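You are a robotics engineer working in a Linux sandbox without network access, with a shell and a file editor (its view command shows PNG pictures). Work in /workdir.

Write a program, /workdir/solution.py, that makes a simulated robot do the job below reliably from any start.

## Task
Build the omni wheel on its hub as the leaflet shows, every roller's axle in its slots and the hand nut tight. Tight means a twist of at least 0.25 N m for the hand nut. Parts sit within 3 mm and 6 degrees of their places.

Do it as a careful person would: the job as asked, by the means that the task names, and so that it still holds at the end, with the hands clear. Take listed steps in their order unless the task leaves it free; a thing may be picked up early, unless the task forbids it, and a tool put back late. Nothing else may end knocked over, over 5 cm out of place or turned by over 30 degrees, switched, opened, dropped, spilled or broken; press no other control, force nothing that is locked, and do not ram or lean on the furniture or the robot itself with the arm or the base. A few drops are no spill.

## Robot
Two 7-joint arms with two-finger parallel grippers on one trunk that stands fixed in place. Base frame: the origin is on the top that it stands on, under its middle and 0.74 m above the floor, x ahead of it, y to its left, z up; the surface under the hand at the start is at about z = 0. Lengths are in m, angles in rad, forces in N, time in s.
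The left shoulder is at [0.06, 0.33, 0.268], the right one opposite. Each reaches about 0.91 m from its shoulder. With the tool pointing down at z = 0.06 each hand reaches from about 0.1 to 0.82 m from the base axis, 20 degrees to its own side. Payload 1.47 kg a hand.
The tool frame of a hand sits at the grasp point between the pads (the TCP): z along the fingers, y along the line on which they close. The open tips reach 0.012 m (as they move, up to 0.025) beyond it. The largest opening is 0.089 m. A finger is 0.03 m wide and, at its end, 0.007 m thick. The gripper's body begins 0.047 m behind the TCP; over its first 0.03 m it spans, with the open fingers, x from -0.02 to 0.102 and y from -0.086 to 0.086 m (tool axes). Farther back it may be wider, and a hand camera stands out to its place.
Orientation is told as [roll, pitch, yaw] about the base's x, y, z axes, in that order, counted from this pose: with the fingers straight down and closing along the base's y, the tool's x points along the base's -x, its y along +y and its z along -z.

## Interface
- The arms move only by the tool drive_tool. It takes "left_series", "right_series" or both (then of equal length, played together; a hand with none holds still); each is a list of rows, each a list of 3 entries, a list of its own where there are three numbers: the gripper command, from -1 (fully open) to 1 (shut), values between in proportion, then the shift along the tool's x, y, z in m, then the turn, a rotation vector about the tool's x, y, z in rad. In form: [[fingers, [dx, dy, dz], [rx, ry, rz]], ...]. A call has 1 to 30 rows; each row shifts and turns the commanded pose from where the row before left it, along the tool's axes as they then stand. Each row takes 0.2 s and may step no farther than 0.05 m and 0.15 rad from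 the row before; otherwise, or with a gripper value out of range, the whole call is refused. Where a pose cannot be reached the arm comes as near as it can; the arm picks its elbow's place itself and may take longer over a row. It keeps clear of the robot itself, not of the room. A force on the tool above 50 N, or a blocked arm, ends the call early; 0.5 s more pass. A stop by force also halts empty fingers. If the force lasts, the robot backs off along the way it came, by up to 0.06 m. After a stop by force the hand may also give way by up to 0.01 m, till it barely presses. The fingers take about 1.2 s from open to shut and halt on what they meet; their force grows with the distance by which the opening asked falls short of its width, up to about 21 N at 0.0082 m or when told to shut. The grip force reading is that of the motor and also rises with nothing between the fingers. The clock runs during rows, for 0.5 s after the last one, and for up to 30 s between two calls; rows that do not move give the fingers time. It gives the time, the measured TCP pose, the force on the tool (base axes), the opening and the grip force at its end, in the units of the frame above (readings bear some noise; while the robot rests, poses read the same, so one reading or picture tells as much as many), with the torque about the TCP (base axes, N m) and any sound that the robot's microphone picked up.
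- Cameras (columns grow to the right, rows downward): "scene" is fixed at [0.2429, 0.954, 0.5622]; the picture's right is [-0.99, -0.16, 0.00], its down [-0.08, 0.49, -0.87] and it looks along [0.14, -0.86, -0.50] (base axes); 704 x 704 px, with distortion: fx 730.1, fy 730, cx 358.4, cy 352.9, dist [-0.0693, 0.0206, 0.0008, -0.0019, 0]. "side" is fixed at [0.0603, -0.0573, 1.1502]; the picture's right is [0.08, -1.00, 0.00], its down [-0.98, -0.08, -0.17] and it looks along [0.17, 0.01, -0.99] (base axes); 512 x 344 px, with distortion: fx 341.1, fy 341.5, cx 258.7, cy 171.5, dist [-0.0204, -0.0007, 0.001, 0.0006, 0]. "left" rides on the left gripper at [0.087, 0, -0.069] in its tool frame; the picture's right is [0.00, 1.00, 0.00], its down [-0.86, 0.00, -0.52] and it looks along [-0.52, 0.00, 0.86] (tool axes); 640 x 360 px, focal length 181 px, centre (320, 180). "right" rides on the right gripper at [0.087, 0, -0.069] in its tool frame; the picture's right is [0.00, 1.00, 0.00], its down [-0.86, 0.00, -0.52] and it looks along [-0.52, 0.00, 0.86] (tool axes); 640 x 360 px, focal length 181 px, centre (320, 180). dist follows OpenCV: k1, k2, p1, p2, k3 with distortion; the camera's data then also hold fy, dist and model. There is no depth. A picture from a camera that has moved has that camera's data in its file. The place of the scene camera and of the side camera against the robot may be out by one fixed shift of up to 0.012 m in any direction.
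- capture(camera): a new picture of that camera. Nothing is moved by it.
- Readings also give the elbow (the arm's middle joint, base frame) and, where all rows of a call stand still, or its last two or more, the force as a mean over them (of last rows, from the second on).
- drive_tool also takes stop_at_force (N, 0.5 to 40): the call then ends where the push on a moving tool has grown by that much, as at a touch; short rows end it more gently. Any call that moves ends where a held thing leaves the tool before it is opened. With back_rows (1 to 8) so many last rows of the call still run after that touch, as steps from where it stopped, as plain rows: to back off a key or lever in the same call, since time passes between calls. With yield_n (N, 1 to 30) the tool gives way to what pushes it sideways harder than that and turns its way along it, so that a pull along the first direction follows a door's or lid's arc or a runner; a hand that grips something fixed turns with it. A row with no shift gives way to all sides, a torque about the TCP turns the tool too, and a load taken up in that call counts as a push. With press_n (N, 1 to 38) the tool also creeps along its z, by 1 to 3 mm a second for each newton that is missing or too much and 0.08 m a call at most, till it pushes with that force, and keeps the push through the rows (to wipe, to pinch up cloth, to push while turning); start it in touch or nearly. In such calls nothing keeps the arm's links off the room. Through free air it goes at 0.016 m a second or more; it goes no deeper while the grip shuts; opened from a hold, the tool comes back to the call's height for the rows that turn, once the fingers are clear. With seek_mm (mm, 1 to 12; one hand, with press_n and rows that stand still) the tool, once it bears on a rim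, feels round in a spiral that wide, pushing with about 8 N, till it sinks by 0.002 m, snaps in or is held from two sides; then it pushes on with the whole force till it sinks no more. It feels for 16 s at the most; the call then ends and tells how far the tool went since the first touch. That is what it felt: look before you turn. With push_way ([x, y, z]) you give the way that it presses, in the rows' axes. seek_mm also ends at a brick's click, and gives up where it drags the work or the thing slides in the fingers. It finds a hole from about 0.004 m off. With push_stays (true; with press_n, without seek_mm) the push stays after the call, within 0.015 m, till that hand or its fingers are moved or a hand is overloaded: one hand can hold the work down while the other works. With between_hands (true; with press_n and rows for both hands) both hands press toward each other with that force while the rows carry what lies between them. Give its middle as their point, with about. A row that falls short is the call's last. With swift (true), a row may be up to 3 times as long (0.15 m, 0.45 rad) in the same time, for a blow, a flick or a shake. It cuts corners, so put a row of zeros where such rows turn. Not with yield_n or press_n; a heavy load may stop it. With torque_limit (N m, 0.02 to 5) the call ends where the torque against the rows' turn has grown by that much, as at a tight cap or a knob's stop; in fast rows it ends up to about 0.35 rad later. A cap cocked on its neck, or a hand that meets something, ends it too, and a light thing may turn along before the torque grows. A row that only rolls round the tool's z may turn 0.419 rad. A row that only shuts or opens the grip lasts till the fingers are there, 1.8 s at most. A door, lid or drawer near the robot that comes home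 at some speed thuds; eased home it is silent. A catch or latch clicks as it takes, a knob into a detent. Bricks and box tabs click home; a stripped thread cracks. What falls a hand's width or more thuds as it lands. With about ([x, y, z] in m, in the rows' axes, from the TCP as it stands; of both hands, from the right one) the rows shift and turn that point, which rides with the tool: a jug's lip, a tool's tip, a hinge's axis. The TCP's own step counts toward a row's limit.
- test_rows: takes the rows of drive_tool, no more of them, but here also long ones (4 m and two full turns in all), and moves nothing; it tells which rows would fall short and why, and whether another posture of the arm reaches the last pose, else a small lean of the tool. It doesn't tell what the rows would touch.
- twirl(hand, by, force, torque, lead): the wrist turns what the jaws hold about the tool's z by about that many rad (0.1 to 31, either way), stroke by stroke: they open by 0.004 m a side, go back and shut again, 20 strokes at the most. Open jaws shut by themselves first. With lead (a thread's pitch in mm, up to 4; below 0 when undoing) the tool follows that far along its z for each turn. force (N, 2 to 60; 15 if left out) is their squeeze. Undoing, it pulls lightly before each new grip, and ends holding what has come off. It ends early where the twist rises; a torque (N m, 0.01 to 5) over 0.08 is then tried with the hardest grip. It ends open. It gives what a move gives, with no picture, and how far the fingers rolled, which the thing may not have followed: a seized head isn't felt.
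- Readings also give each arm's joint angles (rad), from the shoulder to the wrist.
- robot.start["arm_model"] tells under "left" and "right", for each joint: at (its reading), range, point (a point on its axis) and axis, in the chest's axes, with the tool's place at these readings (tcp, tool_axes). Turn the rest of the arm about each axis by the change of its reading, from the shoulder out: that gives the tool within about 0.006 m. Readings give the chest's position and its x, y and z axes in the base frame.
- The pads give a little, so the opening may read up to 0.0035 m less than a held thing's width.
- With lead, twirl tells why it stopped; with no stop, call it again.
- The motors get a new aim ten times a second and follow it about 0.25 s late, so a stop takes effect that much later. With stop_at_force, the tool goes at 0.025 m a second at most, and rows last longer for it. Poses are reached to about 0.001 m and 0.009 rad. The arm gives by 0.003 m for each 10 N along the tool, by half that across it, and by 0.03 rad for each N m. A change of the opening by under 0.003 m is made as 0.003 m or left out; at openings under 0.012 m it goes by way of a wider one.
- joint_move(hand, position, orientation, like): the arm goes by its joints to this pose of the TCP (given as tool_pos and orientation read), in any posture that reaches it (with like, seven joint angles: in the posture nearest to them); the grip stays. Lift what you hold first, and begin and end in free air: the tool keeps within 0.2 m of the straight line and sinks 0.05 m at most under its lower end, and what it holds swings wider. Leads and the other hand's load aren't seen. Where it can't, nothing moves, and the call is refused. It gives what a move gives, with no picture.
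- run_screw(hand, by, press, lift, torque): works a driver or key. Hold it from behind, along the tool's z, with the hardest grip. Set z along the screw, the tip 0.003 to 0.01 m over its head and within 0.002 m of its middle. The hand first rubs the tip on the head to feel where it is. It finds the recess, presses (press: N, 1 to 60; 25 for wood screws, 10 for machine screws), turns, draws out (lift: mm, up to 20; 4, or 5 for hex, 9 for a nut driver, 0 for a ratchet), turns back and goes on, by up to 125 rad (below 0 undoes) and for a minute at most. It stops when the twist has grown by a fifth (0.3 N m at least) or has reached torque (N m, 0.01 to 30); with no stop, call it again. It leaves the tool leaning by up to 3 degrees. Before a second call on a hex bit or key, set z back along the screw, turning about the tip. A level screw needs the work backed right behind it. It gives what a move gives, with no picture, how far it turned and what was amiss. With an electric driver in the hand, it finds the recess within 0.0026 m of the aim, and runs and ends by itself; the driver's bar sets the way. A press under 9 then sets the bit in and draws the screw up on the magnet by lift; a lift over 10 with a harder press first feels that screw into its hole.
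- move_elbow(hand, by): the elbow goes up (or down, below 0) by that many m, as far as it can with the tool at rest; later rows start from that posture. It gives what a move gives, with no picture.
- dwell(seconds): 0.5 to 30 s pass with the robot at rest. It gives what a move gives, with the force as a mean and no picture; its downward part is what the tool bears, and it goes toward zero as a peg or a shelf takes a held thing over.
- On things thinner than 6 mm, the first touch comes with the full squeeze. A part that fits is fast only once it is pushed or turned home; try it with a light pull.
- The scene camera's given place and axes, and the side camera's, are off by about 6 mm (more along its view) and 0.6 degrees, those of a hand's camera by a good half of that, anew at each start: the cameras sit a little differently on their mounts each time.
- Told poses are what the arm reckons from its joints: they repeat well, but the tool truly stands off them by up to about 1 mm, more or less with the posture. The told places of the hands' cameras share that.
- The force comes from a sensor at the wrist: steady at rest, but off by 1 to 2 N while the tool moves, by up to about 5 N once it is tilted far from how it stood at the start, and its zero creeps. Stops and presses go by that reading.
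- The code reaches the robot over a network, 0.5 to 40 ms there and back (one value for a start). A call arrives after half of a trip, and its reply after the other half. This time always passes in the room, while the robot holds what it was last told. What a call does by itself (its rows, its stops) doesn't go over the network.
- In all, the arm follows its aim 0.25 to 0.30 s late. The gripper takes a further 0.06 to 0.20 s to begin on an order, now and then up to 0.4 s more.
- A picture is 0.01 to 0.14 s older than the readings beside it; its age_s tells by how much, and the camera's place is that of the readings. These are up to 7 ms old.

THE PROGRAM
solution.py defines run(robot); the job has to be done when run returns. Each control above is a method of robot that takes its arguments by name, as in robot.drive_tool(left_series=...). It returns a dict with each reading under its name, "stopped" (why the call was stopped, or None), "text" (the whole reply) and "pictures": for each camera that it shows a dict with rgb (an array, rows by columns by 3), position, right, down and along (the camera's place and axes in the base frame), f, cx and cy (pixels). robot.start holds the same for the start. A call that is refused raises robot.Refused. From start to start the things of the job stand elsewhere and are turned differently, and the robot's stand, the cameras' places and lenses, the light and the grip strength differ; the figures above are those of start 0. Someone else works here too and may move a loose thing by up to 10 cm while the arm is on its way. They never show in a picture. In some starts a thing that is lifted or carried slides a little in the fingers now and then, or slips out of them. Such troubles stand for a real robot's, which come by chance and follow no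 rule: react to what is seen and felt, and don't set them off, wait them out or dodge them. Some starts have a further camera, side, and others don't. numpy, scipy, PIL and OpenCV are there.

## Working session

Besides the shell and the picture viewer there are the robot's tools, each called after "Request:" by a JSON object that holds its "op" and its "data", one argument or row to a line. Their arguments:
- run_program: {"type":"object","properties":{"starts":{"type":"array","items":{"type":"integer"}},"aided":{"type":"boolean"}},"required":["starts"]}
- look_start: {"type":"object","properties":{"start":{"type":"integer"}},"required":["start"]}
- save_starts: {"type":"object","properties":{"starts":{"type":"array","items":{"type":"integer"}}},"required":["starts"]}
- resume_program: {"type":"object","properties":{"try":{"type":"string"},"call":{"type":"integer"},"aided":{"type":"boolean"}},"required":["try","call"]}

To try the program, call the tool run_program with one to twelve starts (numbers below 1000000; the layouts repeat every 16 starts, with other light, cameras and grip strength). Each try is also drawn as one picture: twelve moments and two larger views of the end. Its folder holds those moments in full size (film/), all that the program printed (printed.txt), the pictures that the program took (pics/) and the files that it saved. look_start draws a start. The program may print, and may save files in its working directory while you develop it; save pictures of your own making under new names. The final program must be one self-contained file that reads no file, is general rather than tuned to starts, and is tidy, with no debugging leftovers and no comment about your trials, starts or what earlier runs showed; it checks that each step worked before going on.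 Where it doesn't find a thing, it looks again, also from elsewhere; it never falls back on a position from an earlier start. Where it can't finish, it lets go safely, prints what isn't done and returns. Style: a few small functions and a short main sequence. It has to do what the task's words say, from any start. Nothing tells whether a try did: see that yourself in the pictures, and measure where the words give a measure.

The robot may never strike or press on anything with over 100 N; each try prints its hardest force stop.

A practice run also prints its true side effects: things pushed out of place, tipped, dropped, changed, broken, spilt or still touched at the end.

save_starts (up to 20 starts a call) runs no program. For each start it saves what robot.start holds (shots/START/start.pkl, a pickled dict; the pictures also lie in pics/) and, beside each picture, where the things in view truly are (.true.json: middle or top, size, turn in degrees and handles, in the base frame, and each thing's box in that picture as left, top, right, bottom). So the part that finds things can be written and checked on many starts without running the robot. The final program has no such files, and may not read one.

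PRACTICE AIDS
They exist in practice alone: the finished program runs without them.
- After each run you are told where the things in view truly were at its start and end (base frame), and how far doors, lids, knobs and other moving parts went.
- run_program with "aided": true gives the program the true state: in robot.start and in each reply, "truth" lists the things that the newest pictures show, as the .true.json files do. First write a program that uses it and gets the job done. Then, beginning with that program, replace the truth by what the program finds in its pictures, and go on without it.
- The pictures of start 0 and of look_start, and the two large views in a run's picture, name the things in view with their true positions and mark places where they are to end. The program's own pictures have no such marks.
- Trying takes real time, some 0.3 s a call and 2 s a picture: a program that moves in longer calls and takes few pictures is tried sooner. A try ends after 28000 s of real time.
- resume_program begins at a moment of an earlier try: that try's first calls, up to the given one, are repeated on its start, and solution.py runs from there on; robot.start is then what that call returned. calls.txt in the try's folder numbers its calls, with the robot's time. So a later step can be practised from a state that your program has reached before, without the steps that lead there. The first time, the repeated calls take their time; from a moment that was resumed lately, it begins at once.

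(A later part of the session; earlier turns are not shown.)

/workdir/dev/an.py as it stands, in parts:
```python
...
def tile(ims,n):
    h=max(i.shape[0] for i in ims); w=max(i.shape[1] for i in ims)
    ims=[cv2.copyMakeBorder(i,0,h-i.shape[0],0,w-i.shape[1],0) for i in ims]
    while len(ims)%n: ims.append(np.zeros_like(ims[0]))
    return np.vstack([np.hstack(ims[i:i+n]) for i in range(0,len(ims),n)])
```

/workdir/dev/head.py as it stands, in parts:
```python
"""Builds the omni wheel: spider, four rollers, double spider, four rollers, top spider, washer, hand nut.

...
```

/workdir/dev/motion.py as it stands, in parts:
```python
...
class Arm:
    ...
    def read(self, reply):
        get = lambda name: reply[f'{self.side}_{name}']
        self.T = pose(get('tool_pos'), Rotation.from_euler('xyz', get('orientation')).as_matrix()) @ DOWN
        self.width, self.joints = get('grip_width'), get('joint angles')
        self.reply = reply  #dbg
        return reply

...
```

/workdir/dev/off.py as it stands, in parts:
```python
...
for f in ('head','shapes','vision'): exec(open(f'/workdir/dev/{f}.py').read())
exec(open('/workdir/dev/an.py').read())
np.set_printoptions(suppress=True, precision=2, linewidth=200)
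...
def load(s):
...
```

```bash
cd /workdir; python - <<'E'
import glob,cv2,pickle,numpy as np
exec(open('/workdir/dev/an.py').read())
ims=[];other=[]
for r in sorted(glob.glob('runs/031_*')):
    for f in sorted(glob.glob(r+'/ov/*_drop*.pkl')):
        k=pickle.load(open(f,'rb'))['things'][0][0]; im=cv2.imread(f[:-3]+'jpg')
        if k=='hand nut': im=im[130:530,130:530]
        im=cv2.resize(im,(180,180),interpolation=cv2.INTER_AREA); cv2.putText(im,r[-2:]+':'+f.split('/')[-1][:3],(3,175),0,.5,(255,255,255),1)
        (ims if k=='hand nut' else other).append(im)
print(len(ims),len(other))
cv2.imwrite('v/a.png',tile(ims+[np.zeros_like(ims[0])]*(-len(ims)%8)+other,8))
E
```

```text
21 29
```

View /workdir/v/a.png

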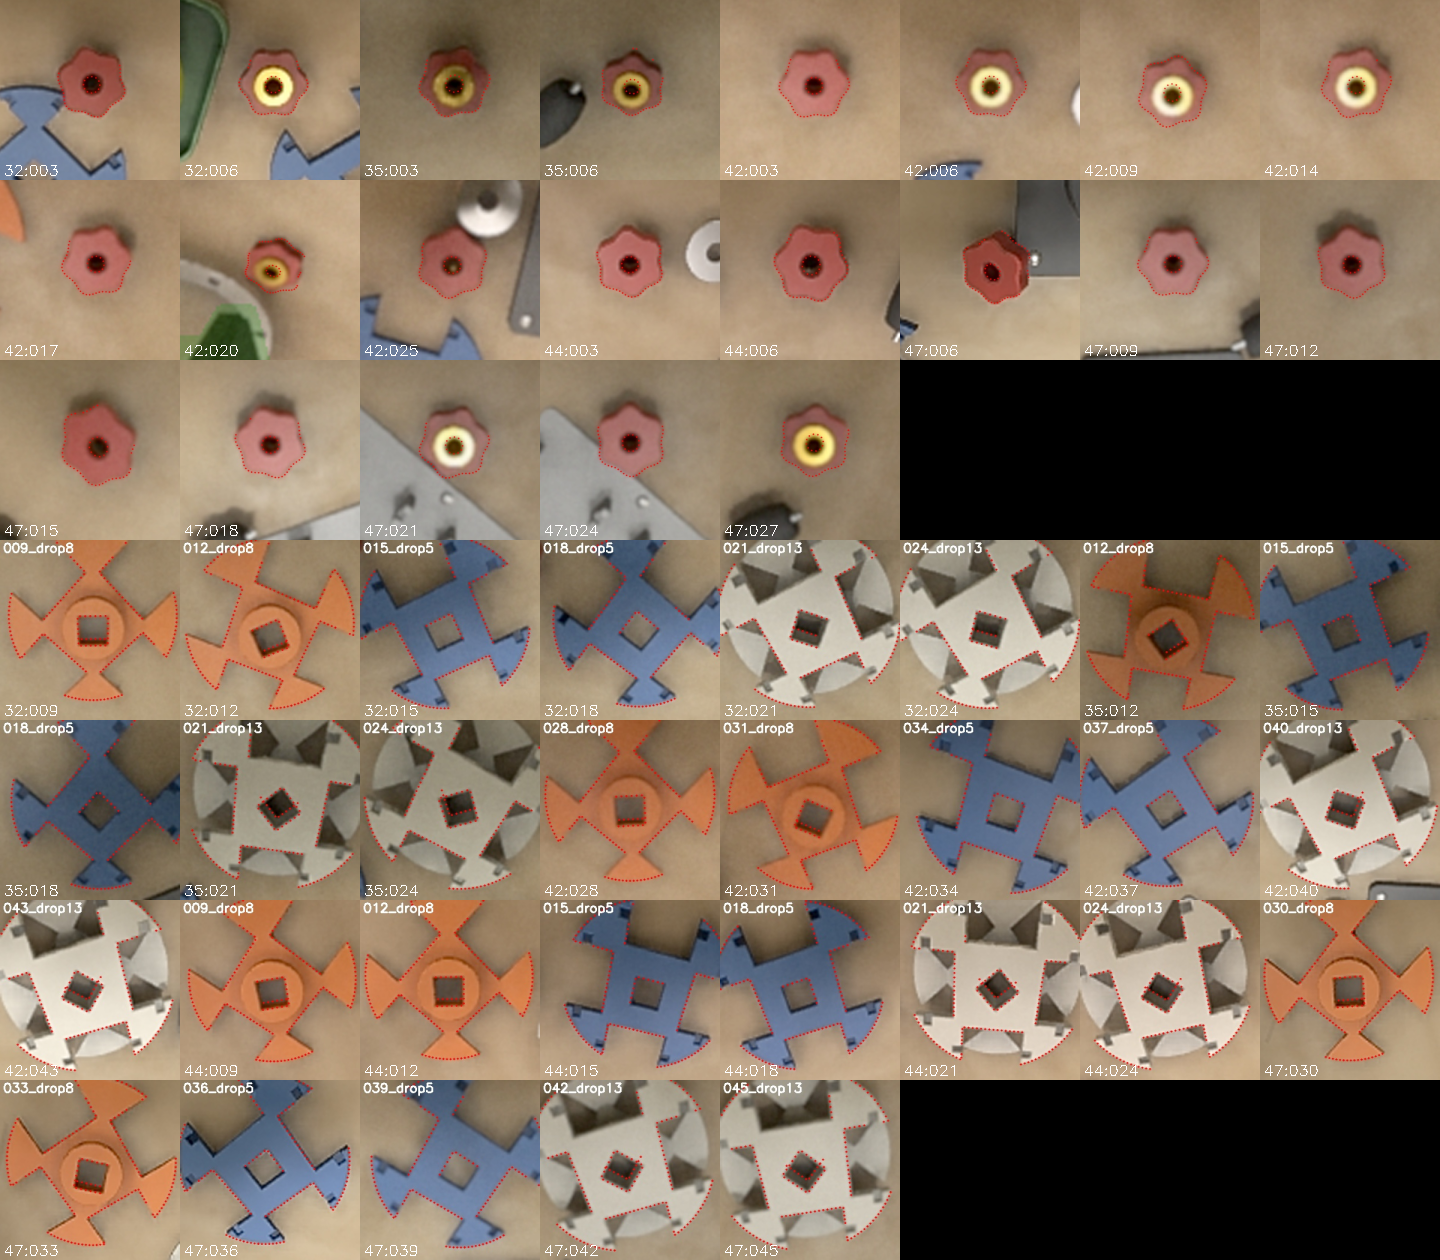

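```bash
cd /workdir; for s in 44 32; do grep -n 'find hand nut' runs/031_start$s/log.txt | tail -1 | cut -c1-200; n=$(grep -n 'find hand nut' runs/031_start$s/log.txt | tail -1 | cut -d: -f1); sed -n "$((n+1)),$((n+3))p" runs/031_start$s/log.txt | cut -c1-220;  grep -m2 'find leaf\|find ball' runs/031_start$s/log.txt | cut -c1-100; done; grep -m1 'find roller' runs/031_start44/log.txt | cut -c1-400
```

```text
38:find hand nut [(0.99, '(531.7 74.2 0.0 y-20)')]
test left (454.7 490.7 31.2 y-57) [ 0.43  0.39  0.03  1.76  0.    0.   -0.  ] every row is in reach
test left (454.9 490.7 190.0 y-57) [ 0.43  0.39  0.19  1.76  0.    0.   -0.  ] every row is in reach
test left (180.0 -80.0 39.3 y180) [ 0.43 -1.29  0.04  1.29  0.   -0.    0.  ] every row is in reach
find leaflet [(0.63, '(608.0 195.4 0.0 y-2)'), (0.34, '(402.0 -96.6 0.0 y-0)')]
find ball [(0.73, '(156.0 443.4 0.0 y0)')]
39:find hand nut [(0.42, '(286.8 233.0 0.0 y48)')]
swing refused (280.0 -580.0 280.0 y31) [ 0.33 -0.85  0.28  1.75  0.   -0.    0.  ]
test left (445.9 425.6 29.3 y-69) [ 0.4   0.24  0.03  1.69  0.   -0.    0.  ] every row is in reach
test left (445.9 425.6 190.0 y-69) [ 0.4   0.24  0.19  1.69  0.   -0.    0.  ] every row is in reach
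find leaflet [(0.63, '(592.0 66.3 0.0 y-1)'), (0.34, '(626.0 106.3 0.0 y-0)')]
find ball [(0.64, '(268.0 304.3 0.0 y0)')]
find roller [(0.85, '(292.8 278.0 14.5 y151)'), (0.85, '(237.8 35.6 14.5 y178)'), (0.85, '(501.3 -44.1 14.5 y139)'), (0.83, '(535.7 53.3 14.5 y63)'), (0.82, '(491.8 -167.9 14.5 y147)'), (0.81, '(438.8 71.4 14.5 y138)'), (0.75, '(579.9 -117.8 14.5 y35)'), (0.6, '(236.4 -279.0 14.5 y91)')]
```

```bash
cd /workdir && ls && cat dev/build.sh && wc -l dev/*.py
```

```text
__pycache__
dev
dev_bak3
dev_bak4
dev_bak5
dev_bak6
pics
runs
shots
solution.py
start0
v
#!/bin/bash
# usage: build.sh [final]
cd /workdir/dev
if [ "$1" = final ]; then cat head.py shapes.py vision.py motion.py plan.py job.py | grep -v '#dbg' > ../solution.py
else cat head.py shapes.py vision.py motion.py plan.py job.py dbg.py $1 > ../solution.py; fi
python -m py_compile ../solution.py && wc -l ../solution.py
    25 dev/an.py
    36 dev/base.py
    30 dev/dbg.py
    22 dev/e1.py
    47 dev/e2.py
    44 dev/e3.py
    20 dev/e4.py
    22 dev/e5.py
    21 dev/e6.py
    28 dev/e7.py
    27 dev/fing.py
   115 dev/fit.py
    89 dev/head.py
    25 dev/hset.py
   489 dev/job.py
   271 dev/job_old.py
    88 dev/meas.py
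    44 dev/mkset.py
   158 dev/motion.py
    73 dev/off.py
    82 dev/plan.py
    17 dev/resume.py
    23 dev/roll.py
   152 dev/shapes.py
     6 dev/sheet.py
    32 dev/spid.py
   277 dev/vision.py
    23 dev/x1.py
    39 dev/x2.py
    31 dev/x3.py
    32 dev/x4.py
  2388 total
```

```bash
cd /workdir && cat dev/head.py dev/shapes.py dev/vision.py
```

```text
"""Builds the omni wheel: spider, four rollers, double spider, four rollers, top spider, washer, hand nut.

The hands' cameras find each thing by its colour and place it exactly by its outline. A part is taken with the
easiest grip that has room, looked at in the fingers, lowered by feel and checked in its seat. After a mishap
the table is looked over afresh and the step is tried again. Poses are 4 x 4 matrices in the base frame.
"""
from collections import Counter
from contextlib import suppress
from copy import copy
from dataclasses import dataclass
from itertools import product

import cv2
import numpy as np
from numpy import pi
from numpy.linalg import inv, norm
from scipy.ndimage import map_coordinates
from scipy.spatial import cKDTree
from scipy.spatial.transform import Rotation

UP = np.array([0.0, 0.0, 1.0])
DOWN = np.diag([-1.0, 1.0, -1.0, 1.0])
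CRUISE = 0.16           # the height at which the hands pass over everything
OPEN = 0.0888           # the widest opening of the fingers


class Mishap(Exception):
    """A step did not work; it can be tried again."""


class Unfinished(Exception):
    """The job cannot be carried on."""


# ---------------------------------------------------------------- poses

def pose(position, rotation=np.eye(3)):
    T = np.eye(4)
    T[:3, :3], T[:3, 3] = rotation, position
    return T


def turn(vector):
    return Rotation.from_rotvec(vector).as_matrix()


def shift(x=0.0, y=0.0, z=0.0):
    return pose([x, y, z])


def spin(x=0.0, y=0.0, z=0.0):
    return pose([0, 0, 0], turn([x, y, z]))


def flat(x, y, z=0.0, yaw=0.0):
    """The pose of something that lies level."""
    return shift(x, y, z) @ spin(z=yaw)


def twist(v):
    """The pose for six numbers: a shift and a rotation vector."""
    return pose(v[:3], turn(v[3:]))


def untwist(T):
    return np.r_[T[:3, 3], Rotation.from_matrix(T[:3, :3]).as_rotvec()]


def carry(T, points):
    return np.asarray(points) @ T[:3, :3].T + T[:3, 3]


def heading(T):
    return np.arctan2(T[1, 0], T[0, 0])


def wrap(angle, period=2 * pi):
    return (angle + period / 2) % period - period / 2


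def apart(A, B):
    """The distance between two poses, seen from above."""
    return norm(A[:2, 3] - B[:2, 3])


def askew(A, B):
    """The angle between two poses."""
    return norm(untwist(inv(A) @ B)[3:])


# ---------------------------------------------------------------- what the things look like

def arc(radius, start=0.0, end=2 * pi, n=73):
    a = np.linspace(start, end, n)
    return np.c_[radius * np.cos(a), radius * np.sin(a)]


def box(x, y):
    return np.array([(x, -y), (x, y), (-x, y), (-x, -y), (x, -y)])


def cross_plate(phase):
    """A spider's plate: a disc with four windows."""
    corner = np.arcsin(0.02265 / 0.0606)
    quarter = np.vstack([(0.029, -0.02265), (0.029, 0.02265), arc(0.0606, corner, pi / 2 - corner, 16)])
    ring = np.vstack([quarter @ turn([0, 0, phase + k * pi / 2])[:2, :2].T for k in range(4)])
    return np.vstack([ring, ring[:1]])


def resample(chain, n, axes=3):
    """Evenly spaced points of a chain, and its direction at each, reckoned by its first columns."""
    along = np.r_[0, np.cumsum(norm(np.diff(chain[:, :axes], axis=0), axis=1))]
    at = lambda s: np.array([np.interp(s, along, column) for column in chain.T]).T
    s = (np.arange(n) + 0.5) * along[-1] / n
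    ahead = (at(s + along[-1] * 1e-4) - at(s - along[-1] * 1e-4))[:, :axes]
    return at(s), ahead / norm(ahead, axis=1)[:, None]


def edge(chain, n, wall=0.0):
    """Samples (place, direction, height of the wall below) of the edge of a face that lies left of the chain."""
    return np.c_[*resample(np.array(chain), n), np.full(n, wall)]


def rim(chain, z, wall, n):
    return edge(np.c_[chain, np.full(len(chain), z)], n, wall)


def spider_rim(phase, z, wall):
    """The edge of a spider's plate, without the stretches that the slots break."""
    E = rim(cross_plate(phase), z, wall, 200)
    return E[abs(norm(E[:, :2], axis=1) - 0.0523) > 0.0035]


def slab(chain, z, step=0.004):
    """Points all over a level face."""
    size = abs(chain).max()
    grid = np.mgrid[-size:size:step, -size:size:step].reshape(2, -1).T
    inside = [cv2.pointPolygonTest(chain.astype(np.float32), tuple(p), False) > 0 for p in grid]
    xy = np.vstack([grid[inside], resample(chain, int(8 * size / step) + 8)[0]])
    return np.c_[xy, np.full(len(xy), z)]


def girth(s):
    """A roller's radius at this distance from its middle."""
    return np.sqrt(0.0616 ** 2 - s ** 2) - 0.0471


def lathe(stations, radii, n):
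    """Rings of points round the x axis."""
    return np.vstack([np.c_[np.full(n, s), arc(r, n=n)] for s, r in zip(stations, radii)])


@dataclass(eq=False)
class Kind:
    name: str
    colour: tuple          # bounds of log brightness, red over green and green over blue, against the table
    tint: tuple            # the mix of red, green and blue in which it stands out; None for bare metal
    footprint: np.ndarray
    level: float           # the footprint's height
    period: float          # the turn after which it looks the same
    rim: np.ndarray        # samples of its edges
    solid: np.ndarray      # points all over it
    rest: float = 0.0      # the height of its frame when it lies on the table


def grey(darkest, lightest):
    return (darkest, -0.30, -0.42), (lightest, -0.05, -0.10)


BORE = box(0.0104, 0.0104)[::-1]
STATIONS = np.linspace(-0.0214, 0.0214, 11)
BARREL = lathe(STATIONS, girth(STATIONS) + 0.0003, 61)
LOBES = arc(1.0) * (0.0179 + 0.0014 * np.cos(np.linspace(0, 12 * pi, 73)))[:, None]
FORKS = [slab(box(0.002, 0.007), 0.026) + (x, y, 0) for x in (-0.068, -0.0165, 0.0165, 0.068)
         for y in (-0.0855, -0.0285, 0.0285, 0.0855)]
FINGER = np.vstack([edge([(0.015, 0.052, -0.0058), (0.015, 0.052, 0.0082)], 8),
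                    edge([(0.0141, 0.0508, 0.0112), (0.0141, 0.048, 0.0112)], 4),
                    edge([(0.011, 0.0451, 0.0112), (-0.012, 0.0451, 0.0112)], 10),
                    edge([(-0.0156, 0.0451, 0.0092), (-0.0156, 0.0451, -0.0088)], 8)])
PLATE = slab(box(0.055, 0.055), 0.008)
POST = np.vstack([slab(box(0.01, 0.01), 0.084), slab(arc(0.005), 0.103)])
SHEET = np.array([(0.193 * k, y, 0.265 * k) for k in np.linspace(0, 1, 34) for y in np.linspace(-0.215, 0.215, 44)])

HUB = Kind('hub', grey(-2, -0.18), (-1, 0, 0), box(0.055, 0.055), 0.008, pi / 2,
           np.vstack([rim(box(0.055, 0.055), 0.0078, 0.0078, 140), rim(arc(0.025)[::-1], 0.0362, 0.0, 50)]),
           np.vstack([PLATE, slab(arc(0.03), 0.036), POST]))
LOWER = Kind('lower spider', ((-2, -2, -2), (2, -0.3, -0.45)), (-1, 0, 1), cross_plate(0), 0.007, pi / 2,
             np.vstack([spider_rim(0, 0.009, 0.009), rim(BORE, 0.009, 0.009, 24)]), slab(cross_plate(0), 0.009))
DOUBLE = Kind('double spider', ((-0.25, -0.3, -0.42), (2, -0.03, -0.04)), (0, 0, 0.6), cross_plate(pi / 4), 0.026,
              pi / 2, np.vstack([spider_rim(pi / 4, 0.026, 0.009), rim(BORE, 0.026, 0.026, 24)]),
              np.vstack([slab(cross_plate(pi / 4), 0.026), slab(cross_plate(0), 0.004)]))
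TOP = Kind('top spider', ((-2, 0.22, 0.08), (2, 2, 1.2)), (1, 0, -0.7), cross_plate(pi / 4), 0.004, pi / 2,
           np.vstack([spider_rim(pi / 4, 0.004, 0.004), rim(BORE, 0.015, 0.015, 24)]),
           np.vstack([slab(cross_plate(pi / 4), 0.004), slab(arc(0.0213), 0.015)]))
ROLLER = Kind('roller', grey(-3, -0.5), (-1, 0, 0),
              np.vstack([np.c_[STATIONS, -girth(STATIONS)], np.c_[-STATIONS, girth(STATIONS)]]), 0.016, pi, None,
              np.vstack([lathe(STATIONS, girth(STATIONS), 17), lathe([-0.029, 0.029], [0.0025] * 2, 5)]), 0.0145)
WASHER = Kind('washer', ((-0.7, -0.3, -0.5), (2, -0.04, 0.15)), None, arc(0.018), 0.007, 0.0,
              np.vstack([rim(arc(0.0176), 0.009, 0.009, 48), rim(arc(0.0056)[::-1], 0.009, 0.0, 12)]),
              slab(arc(0.018), 0.009))
NUT = Kind('hand nut', ((-2, 0.25, -0.5), (2, 2, 0.12)), (1.5, -1.5, 0), arc(0.0182), 0.012, pi / 3,
           np.vstack([rim(LOBES, 0.0173, 0.0113, 60), rim(arc(0.0046)[::-1], 0.0173, 0.0, 12)]), slab(LOBES, 0.018))
RACK = Kind('rack', grey(-0.5, 0.4), (-1, 0, 1), box(0.0785, 0.116), 0.004, pi,
            rim(box(0.0785, 0.116), 0.004, 0.004, 160), np.vstack([slab(box(0.0785, 0.116), 0.004, 0.006), *FORKS]))
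BALL = Kind('ball', ((-2, -1, 0.9), (2, 0.1, 5)), None, arc(0.033), 0.037, 0.0, None,
            np.vstack([slab(arc(0.036), 0.07), slab(arc(0.072), 0.02)]))
LEAFLET = Kind('leaflet', grey(0.0, 2), None, box(0.006, 0.21) + (0.006, 0), 0.005, 2 * pi, None, SHEET)
TRUNK = Kind('trunk', None, None, None, 0.0, 0.0, None,
             np.vstack([slab(arc(0.056), 0.055), slab(box(0.078, 0.03), 0.108), slab(arc(0.022), 0.4)]))
FINGERS = Kind('open fingers', None, (-0.35,) * 3, None, 0.0, 0.0,
               np.vstack([FINGER, FINGER * (1, -1, 1, -1, 1, -1, 1)]), None)
ALIKE = {DOUBLE: (LEAFLET, RACK), WASHER: (LEAFLET, RACK, DOUBLE)}      # kinds of much the same colour
WOOD = (-0.9, -0.09, -0.15), (0.6, 0.12, 0.2)


@dataclass(eq=False)
class Thing:
    kind: Kind
    T: np.ndarray

    def points(self):
        return carry(self.T, self.kind.solid)


def tip_reach(width):
    """How far the finger tips stand beyond the TCP at this opening."""
    return np.interp(width, [0, 0.015, 0.029, 0.04, 0.057, 0.07, OPEN],
                     [0.0244, 0.025, 0.0248, 0.0242, 0.0218, 0.0187, 0.0122])


def hand_boxes(width):
    """One half of the hand as boxes (x, x, y, y, z, z) in the tool frame."""
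    y, z = width / 2, tip_reach(width)
    return np.array([(-0.015, 0.015, y, y + 0.0072, z - 0.02, z),
                     (-0.015, 0.015, y, y + 0.0125, z - 0.04, z - 0.012),
                     (-0.015, 0.015, y - 0.002, y + 0.019, z - 0.06, z - 0.035),
                     (-0.015, 0.015, y - 0.002, y + 0.031, z - 0.075, z - 0.053),
                     (-0.015, 0.015, 0.0, y + 0.044, -0.08, z - 0.066),
                     (-0.022, 0.022, 0.0, 0.055, -0.1, -0.046),
                     (0.0, 0.104, 0.0, 0.022, -0.1, -0.047)])


# ---------------------------------------------------------------- seeing

TABLE = np.mgrid[0:0.52:0.01, -0.6:0.6:0.01, 0:1].reshape(3, 1, -1).transpose(1, 2, 0)


class View:
    """A picture of a hand's camera, with its colours taken against those of the table."""

    def __init__(self, picture, arm):
        self.arm, self.tool = arm, arm.T
        self.raw, self.width = picture['rgb'], arm.width  #dbg
        self.told = pose(picture['position'], np.array([picture[k] for k in ('right', 'down', 'along')]).T)
        self.f, self.centre = picture['f'], np.array([picture['cx'], picture['cy']]) - 0.5
        rgb = cv2.GaussianBlur(picture['rgb'].astype(np.float32), (0, 0), 0.6) + 4
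        self.free = np.pad(np.ones(np.subtract(rgb.shape[:2], 6), np.float32), 3)
        self.depth = np.full_like(self.free, 9.0)
        for b, side in product(hand_boxes(arm.width)[:-1], (1, -1)):
            self.hide(carry(arm.T, list(product(b[:2], side * b[2:4], b[4:]))))
        uv = self.project(TABLE)
        self.rgb = rgb / np.median(sample(rgb, uv)[sample(self.free, uv) > 0.99], axis=0)
        log = np.log(self.rgb)
        self.tones = np.dstack([log.mean(axis=2), log[..., 0] - log[..., 1], log[..., 1] - log[..., 2]])

    @property
    def T(self):
        return self.told @ self.arm.mount

    def project(self, points):
        q = carry(inv(self.T), points)
        return np.where(q[..., 2:] > 1e-3, q[..., :2] / np.maximum(q[..., 2:], 1e-3) * self.f + self.centre, -1e3)

    def hide(self, points, sparing=None):
        """Takes what these points cover out of the picture, unless they cover the place to be spared."""
        uv = self.project(points[carry(inv(self.T), points)[:, 2] > 0.005])
        if len(uv) > 2:
            hull = cv2.convexHull(np.round(uv).astype(np.int32))
            if sparing is None or cv2.pointPolygonTest(hull, tuple(self.project(sparing)), True) < -3:
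                cv2.fillConvexPoly(self.free, hull, 0)
                cv2.polylines(self.free, [hull], True, 0, 4)

    def past(self, things, alike):
        """This view without what the things stand in front of, and without those of them that are of these kinds."""
        view = copy(self)
        for thing in things:
            depth, points = np.full_like(self.depth, 9.0), thing.points()
            u, v = np.clip(np.round(self.project(points)), 0, np.subtract(depth.shape[::-1], 1)).astype(int).T
            np.minimum.at(depth, (v, u), norm(points - self.T[:3, 3], axis=1))
            depth = cv2.morphologyEx(cv2.erode(depth, np.ones((3, 3))), cv2.MORPH_OPEN, np.ones((7, 7)))
            view.free = np.where(depth < view.depth, self.free * (thing.kind not in alike), view.free)
            view.depth = np.minimum(view.depth, depth)
        return view

    def sees(self, points):
        """How far each of these points is in plain sight."""
        uv = self.project(points)
        return sample(self.free, uv) * (sample(self.depth, uv) > norm(points - self.T[:3, 3], axis=2) - 0.008)

    def shows(self, colour):
        """How surely each pixel lies within these bounds of colour."""
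        low, high = np.float32(colour)
        within = np.minimum(self.tones - low, high - self.tones) / np.float32([0.15, 0.08, 0.1])
        return np.clip(within.min(axis=2) + 0.5, 0, 1)


def sample(image, uv, mode=cv2.INTER_LINEAR):
    return cv2.remap(image, uv.astype(np.float32), None, mode)


def worth(view, points):
    """How much a view tells about these places: near, steep views tell most."""
    ray = view.T[:3, 3] - points
    return view.sees(points) * ray[..., 2] ** 4 / norm(ray, axis=2) ** 6


def from_above(views, colours, grid):
    """For each colour, the share of the views that show it at the grid's points."""
    shares, total = 0.0, 0.01
    for view in views:
        uv, weight = view.project(grid), worth(view, grid)
        shares = shares + weight * np.array([sample(view.shows(colour), uv) for colour in colours])
        total = total + weight
    return np.float32(shares / total)


def match(kind, yaw, own, wood, step):
    """For each cell, how well the footprint there is filled with the kind's colour and set off from the table."""
    n = int(norm(kind.footprint, axis=1).max() / step) + 8
    corners = kind.footprint @ turn([0, 0, yaw])[:2, :2].T / step + n
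    inside = cv2.fillPoly(np.zeros((2 * n + 1,) * 2, np.uint8), [np.int32(corners[:, ::-1] * 16)], 1, shift=4)
    band = abs(cv2.distanceTransform(1 - inside, cv2.DIST_L2, 5) - 3.1) < 2
    mean = lambda image, area: cv2.filter2D(image, -1, np.float32(area / area.sum()), borderType=cv2.BORDER_CONSTANT)
    return mean(own, inside) - mean(own - 0.15 * wood, band)


def candidates(kind, views, known=(), centre=(0.33, 0.0), half=(0.34, 0.62), step=0.002):
    """Scores and poses, best first, at which the kind may lie, off the known things."""
    corner = np.subtract(centre, half)
    x, y = np.mgrid[0:2 * half[0]:step, 0:2 * half[1]:step] + corner[:, None, None]
    own, wood = from_above(views, (kind.colour, WOOD), np.dstack([x, y, np.full_like(x, kind.level)]))
    yaws = np.arange(-0.2, 0.2, 0.02) if kind is LEAFLET else np.arange(0, kind.period or 0.1, pi / 24)
    scores = [match(kind, yaw, own, wood, step) for yaw in yaws]
    best, which = np.max(scores, axis=0), np.argmax(scores, axis=0)
    for thing in known:
        cells = np.int32((thing.points()[:, :2] - corner) / step)
        cv2.fillConvexPoly(best, cv2.convexHull(cells[:, ::-1].copy()), 0)
    peaks = np.argwhere((best >= cv2.dilate(best, np.ones((11, 11)))) & (best > 0.28))
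    found = [(best[i, j], flat(x[i, j], y[i, j], kind.rest, yaws[which[i, j]])) for i, j in peaks]
    return sorted(found, key=lambda pair: -pair[0])


def outline(kind, T, view):
    """Points of the thing that make edges in the picture, and the edges' outward normals there."""
    if kind is ROLLER:
        P = carry(T, BARREL)
        uv = view.project(P)
        hull = cv2.convexHull(uv.astype(np.float32), returnPoints=False)[:, 0]
        if len(hull) < 3:
            return P[:1], np.array([[1.0, 0.0]])
        points, ahead = resample(np.c_[uv, P][np.r_[hull, hull[0]]], 80, 2)
        return points[:, 2:], ahead[:, ::-1] * (1, -1)
    P = carry(T, kind.rim[:, :3])
    foot = P - kind.rim[:, 6:] * T[:3, 2]
    uv = view.project(P)
    ahead = view.project(P + 1e-4 * kind.rim[:, 3:6] @ T[:3, :3].T) - uv
    n = ahead[:, ::-1] * (-1, 1) / np.maximum(norm(ahead, axis=1), 1e-9)[:, None]
    wall = np.sum((view.project(foot) - uv) * n, axis=1)
    distinct = (wall < 0.7) | (wall > 3) & (kind is not NUT)
    return np.vstack([P[distinct], foot[wall > 3]]), np.vstack([n[distinct], n[wall > 3]])


def measure(kind, T, view, span):
    """How many pixels the nearest edge lies outside each point of the outline, and how clear that edge is."""
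    P, n = outline(kind, T, view)
    uv = view.project(P)
    steps = np.arange(-span - 0.75, span + 0.76, 0.25)
    across = uv[:, None] + steps[:, None] * n[:, None]
    profile = sample(view.rgb, across, cv2.INTER_CUBIC)
    change = profile[:, :-4] - profile[:, 4:]
    slope = change @ kind.tint if kind.tint else 0.6 * norm(change, axis=2)
    peaks = slope[:, 1:-1] * (slope[:, 1:-1] >= np.maximum(slope[:, :-2], slope[:, 2:]))
    k = np.argmax(peaks * np.exp(-0.5 * (steps[3:-3] / span) ** 2), axis=1)
    rows = np.arange(len(k))
    a, b, c = (slope[rows, k + j] for j in range(3))
    offset = steps[3:-3][k] + 0.125 * (a - c) / np.minimum(a - 2 * b + c, -1e-6)
    seen = (view.sees(P[None])[0] > 0.99) | (kind is FINGERS)
    return P[seen], n[seen], offset[seen], np.clip(peaks[rows, k] / 0.06 - 0.25, 0, 1)[seen]


def misfits(kind, T, frame, view, span):
    """For each edge point its offset, its clarity, and how it moves with the frame and with the camera."""
    P, n, offset, clarity = measure(kind, T, view, span)
    q = carry(inv(view.T), P)
    g = view.f / q[:, 2:] * np.c_[n, -np.sum(n * q[:, :2], axis=1) / q[:, 2]]
    h = g @ view.T[:3, :3].T @ frame[:3, :3] * (kind is not FINGERS)
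    return np.c_[offset, clarity, h, np.cross(carry(inv(frame), P), h), -g, -np.cross(q, g)]


def fit(kind, T, views, slack, axes=None, spans=(5, 3, 2, 1.5, 1.5), calibrating=False):
    """Lays the outline on the pictures' edges. Gives the pose and the share of the outline that has an edge.

    The slack tells how far the thing may be shifted along and turned about its own axes, or the given ones.
    When calibrating, the camera's place on its hand is corrected as well, with the help of the open fingers."""
    prior, moved = np.diag(1 / np.square(np.r_[slack, np.full(6, 0.003 * calibrating)] + 1e-9)), np.zeros(12)
    for span in spans:
        frame = T if axes is None else pose(T[:3, 3], axes[:3, :3])
        rows = [misfits(kind, T, frame, view, span) for view in views]
        rows += [misfits(FINGERS, view.tool, frame, view, span) for view in views if calibrating]
        rows, step = np.vstack(rows), np.zeros(12)
        if len(rows) < 12:
            return T, 0.0
        offset, clarity, J = rows[:, 0], rows[:, 1], rows[:, 2:]
        for _ in range(6):
            weighted = J.T * 4 * clarity / (1 + ((offset - J @ step) / (0.3 * span)) ** 2)
            step = np.linalg.solve(weighted @ J + prior, weighted @ offset - prior @ moved)
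        moved += step
        T = frame @ twist(step[:6]) @ inv(frame) @ T
        views[0].arm.mount = views[0].arm.mount @ twist(step[6:])
    return T, np.mean(clarity * (abs(offset - J @ step) < 0.8))


def support(kind, T, view):
    """The share of the outline that has an edge in this view, give or take the camera's error."""
    return fit(kind, T, [view], (0.0005, 0.0005, 0.0005, 0, 0, 0), spans=(2, 1.5))[1]


def tidied(kind, T):
    """The pose without a roller's roll, and flat on the table if it is nearly so."""
    if kind is ROLLER:
        T = flat(*T[:3, 3], heading(T)) @ spin(y=-np.arcsin(T[2, 0]))
    sunk, level = kind.rest - T[2, 3], T[2, 2] > np.cos(0.03 if kind in (LOWER, DOUBLE, TOP) else 0.08)
    return flat(*T[:2, 3], kind.rest, heading(T)) if sunk > 0.0015 or sunk > -0.0012 and level else T


def refine(kind, T, views):
    """Fits a thing that lies about at T in the views that show it best."""
    views = sorted(views, key=lambda view: -worth(view, T[None, None, :3, 3])[0, 0])[:4]
    roll, margin = (0.0, 0.05) if kind is ROLLER else (0.1, 0.15)
    slide = lambda T: fit(kind, T, views, (0.006, 0.006, 0, 0, 0, 0.3), spin(z=heading(T)))
    slid, lifted = slide(T), (T, 0.0)
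    for _ in range(4):
        lifted = fit(kind, lifted[0], views, (0.006, 0.006, 0.005, roll, 0.12, 0.3), spin(z=heading(lifted[0])))
        if max(slid[1], lifted[1]) > 0.65:
            break
    return slide(tidied(kind, lifted[0])) if lifted[1] > slid[1] + margin else slid


def find(kind, views, known=(), count=1, **region):
    """The clearest things of this kind, as many as count at the most."""
    rated, things = [], []
    for score, T in candidates(kind, views, known, **region)[:count + 4]:
        fits = [refine(kind, T @ spin(z=yaw), views) for yaw in {0, kind.period / 2} if kind not in (LEAFLET, BALL)]
        T, share = max(fits, key=lambda pair: pair[1], default=(T, 1.0))
        rated.append((score * share, Thing(kind, T)))
    for rating, thing in sorted(rated, key=lambda pair: -pair[0]):
        if rating > 0.27 and all(apart(thing.T, other.T) > 0.02 for other in things):
            things.append(thing)
    note('find', kind.name, [(round(float(r), 2), mm(t.T)) for r, t in sorted(rated, key=lambda pair: -pair[0])[:count + 1]])  #dbg
    return things[:count]


def coloured_room(kind, views, known, corner, step):
    """For each cell of a block of room, how surely it shows the kind's colour and lies over the known things."""
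    cells = np.mgrid[:100, :100, :50].transpose(1, 2, 3, 0)
    room = from_above(views, [kind.colour], corner + step * cells.reshape(100, -1, 3)).reshape(100, 100, 50) ** 2
    floor = np.zeros((100, 100), np.float32)
    points = np.vstack([thing.points() + 0.009 * UP * (thing.kind is kind) for thing in known])
    i, j, k = np.clip(np.round((points - corner) / step), 0, 99).astype(int).T
    np.maximum.at(floor, (i, j), k)
    floor = cv2.morphologyEx(floor, cv2.MORPH_CLOSE, np.ones((3, 3)))
    return np.pad((room * (cells[..., 2] >= floor[..., None]))[1:-1, 1:-1, 1:-1], 1)


def climb(rate, places, random):
    """Lets poses at these places wander toward higher ratings; gives the best that lie apart."""
    jitter = lambda size: random.normal(0, size, places.shape)
    turns = turn(jitter(0.3)) @ turn(jitter(pi) * UP)
    scores, best = rate(places, turns), []
    for size in np.geomspace(1, 0.1, 200):
        trial = places + jitter(0.01 * size), turn(jitter(0.25 * size)) @ turns
        rated = rate(*trial)
        better = (rated > scores) & (trial[1][:, 2, 2] > 0.6)
        places[better], turns[better], scores[better] = trial[0][better], trial[1][better], rated[better]
    for i in np.argsort(-scores):
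        if all(norm(places[i] - T[:3, 3]) > 0.004 for T in best):
            best.append(pose(places[i], turns[i]))
    return best[:16]


def hunt(kind, views, known, centre, guesses=(), step=0.003):
    """The pose of a thing of this kind that rests anyhow on the table or on known things near the centre, if any."""
    corner, random = np.r_[centre - 50 * step, -step], np.random.default_rng(0)
    views = [view.past(known, ALIKE.get(kind, ())) for view in views]
    room = coloured_room(kind, views, known, corner, step)
    border, ahead = resample(np.vstack([kind.footprint, kind.footprint[:1]]), 60)
    halo = np.c_[border + 0.006 * ahead[:, ::-1] * (1, -1), np.full(60, kind.level - kind.rest)]
    probes = np.vstack([halo, random.permutation(kind.solid)[:120]])
    props = cKDTree(np.vstack([thing.points() for thing in known]))

    def filling(places, turns):
        points = probes @ turns.transpose(0, 2, 1) + places[:, None]
        values = map_coordinates(room, np.moveaxis(points - corner, 2, 0) / step, order=1)
        return values[:, 60:].mean(axis=1) - 0.7 * values[:, :60].mean(axis=1)

    weight = np.float64(room.ravel()) ** 3 + 1e-12
    cells = np.c_[np.unravel_index(random.choice(room.size, 400, p=weight / weight.sum()), room.shape)]
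    fits = []
    for T in [*guesses, *climb(filling, corner + step * cells, random)]:
        for _ in range(2):
            T, share = fit(kind, T, views, (0.005, 0.005, 0.005, 0.15, 0.15, 0.15))
        points = carry(T, kind.solid)
        resting = T[2, 3] > kind.rest - 0.005 and min(points[:, 2].min(), props.query(points)[0].min()) < 0.02
        fits.append((resting * share * filling(T[None, :3, 3], T[None, :3, :3])[0], T))
    rating, T = max(fits, key=lambda pair: pair[0])
    note('hunt', kind.name, rating, mm(T), T[:3, 2])  #dbg
    show(views[-1], [(kind, T)], 'hunt')  #dbg
    return tidied(kind, T) if rating > 0.15 else None
```

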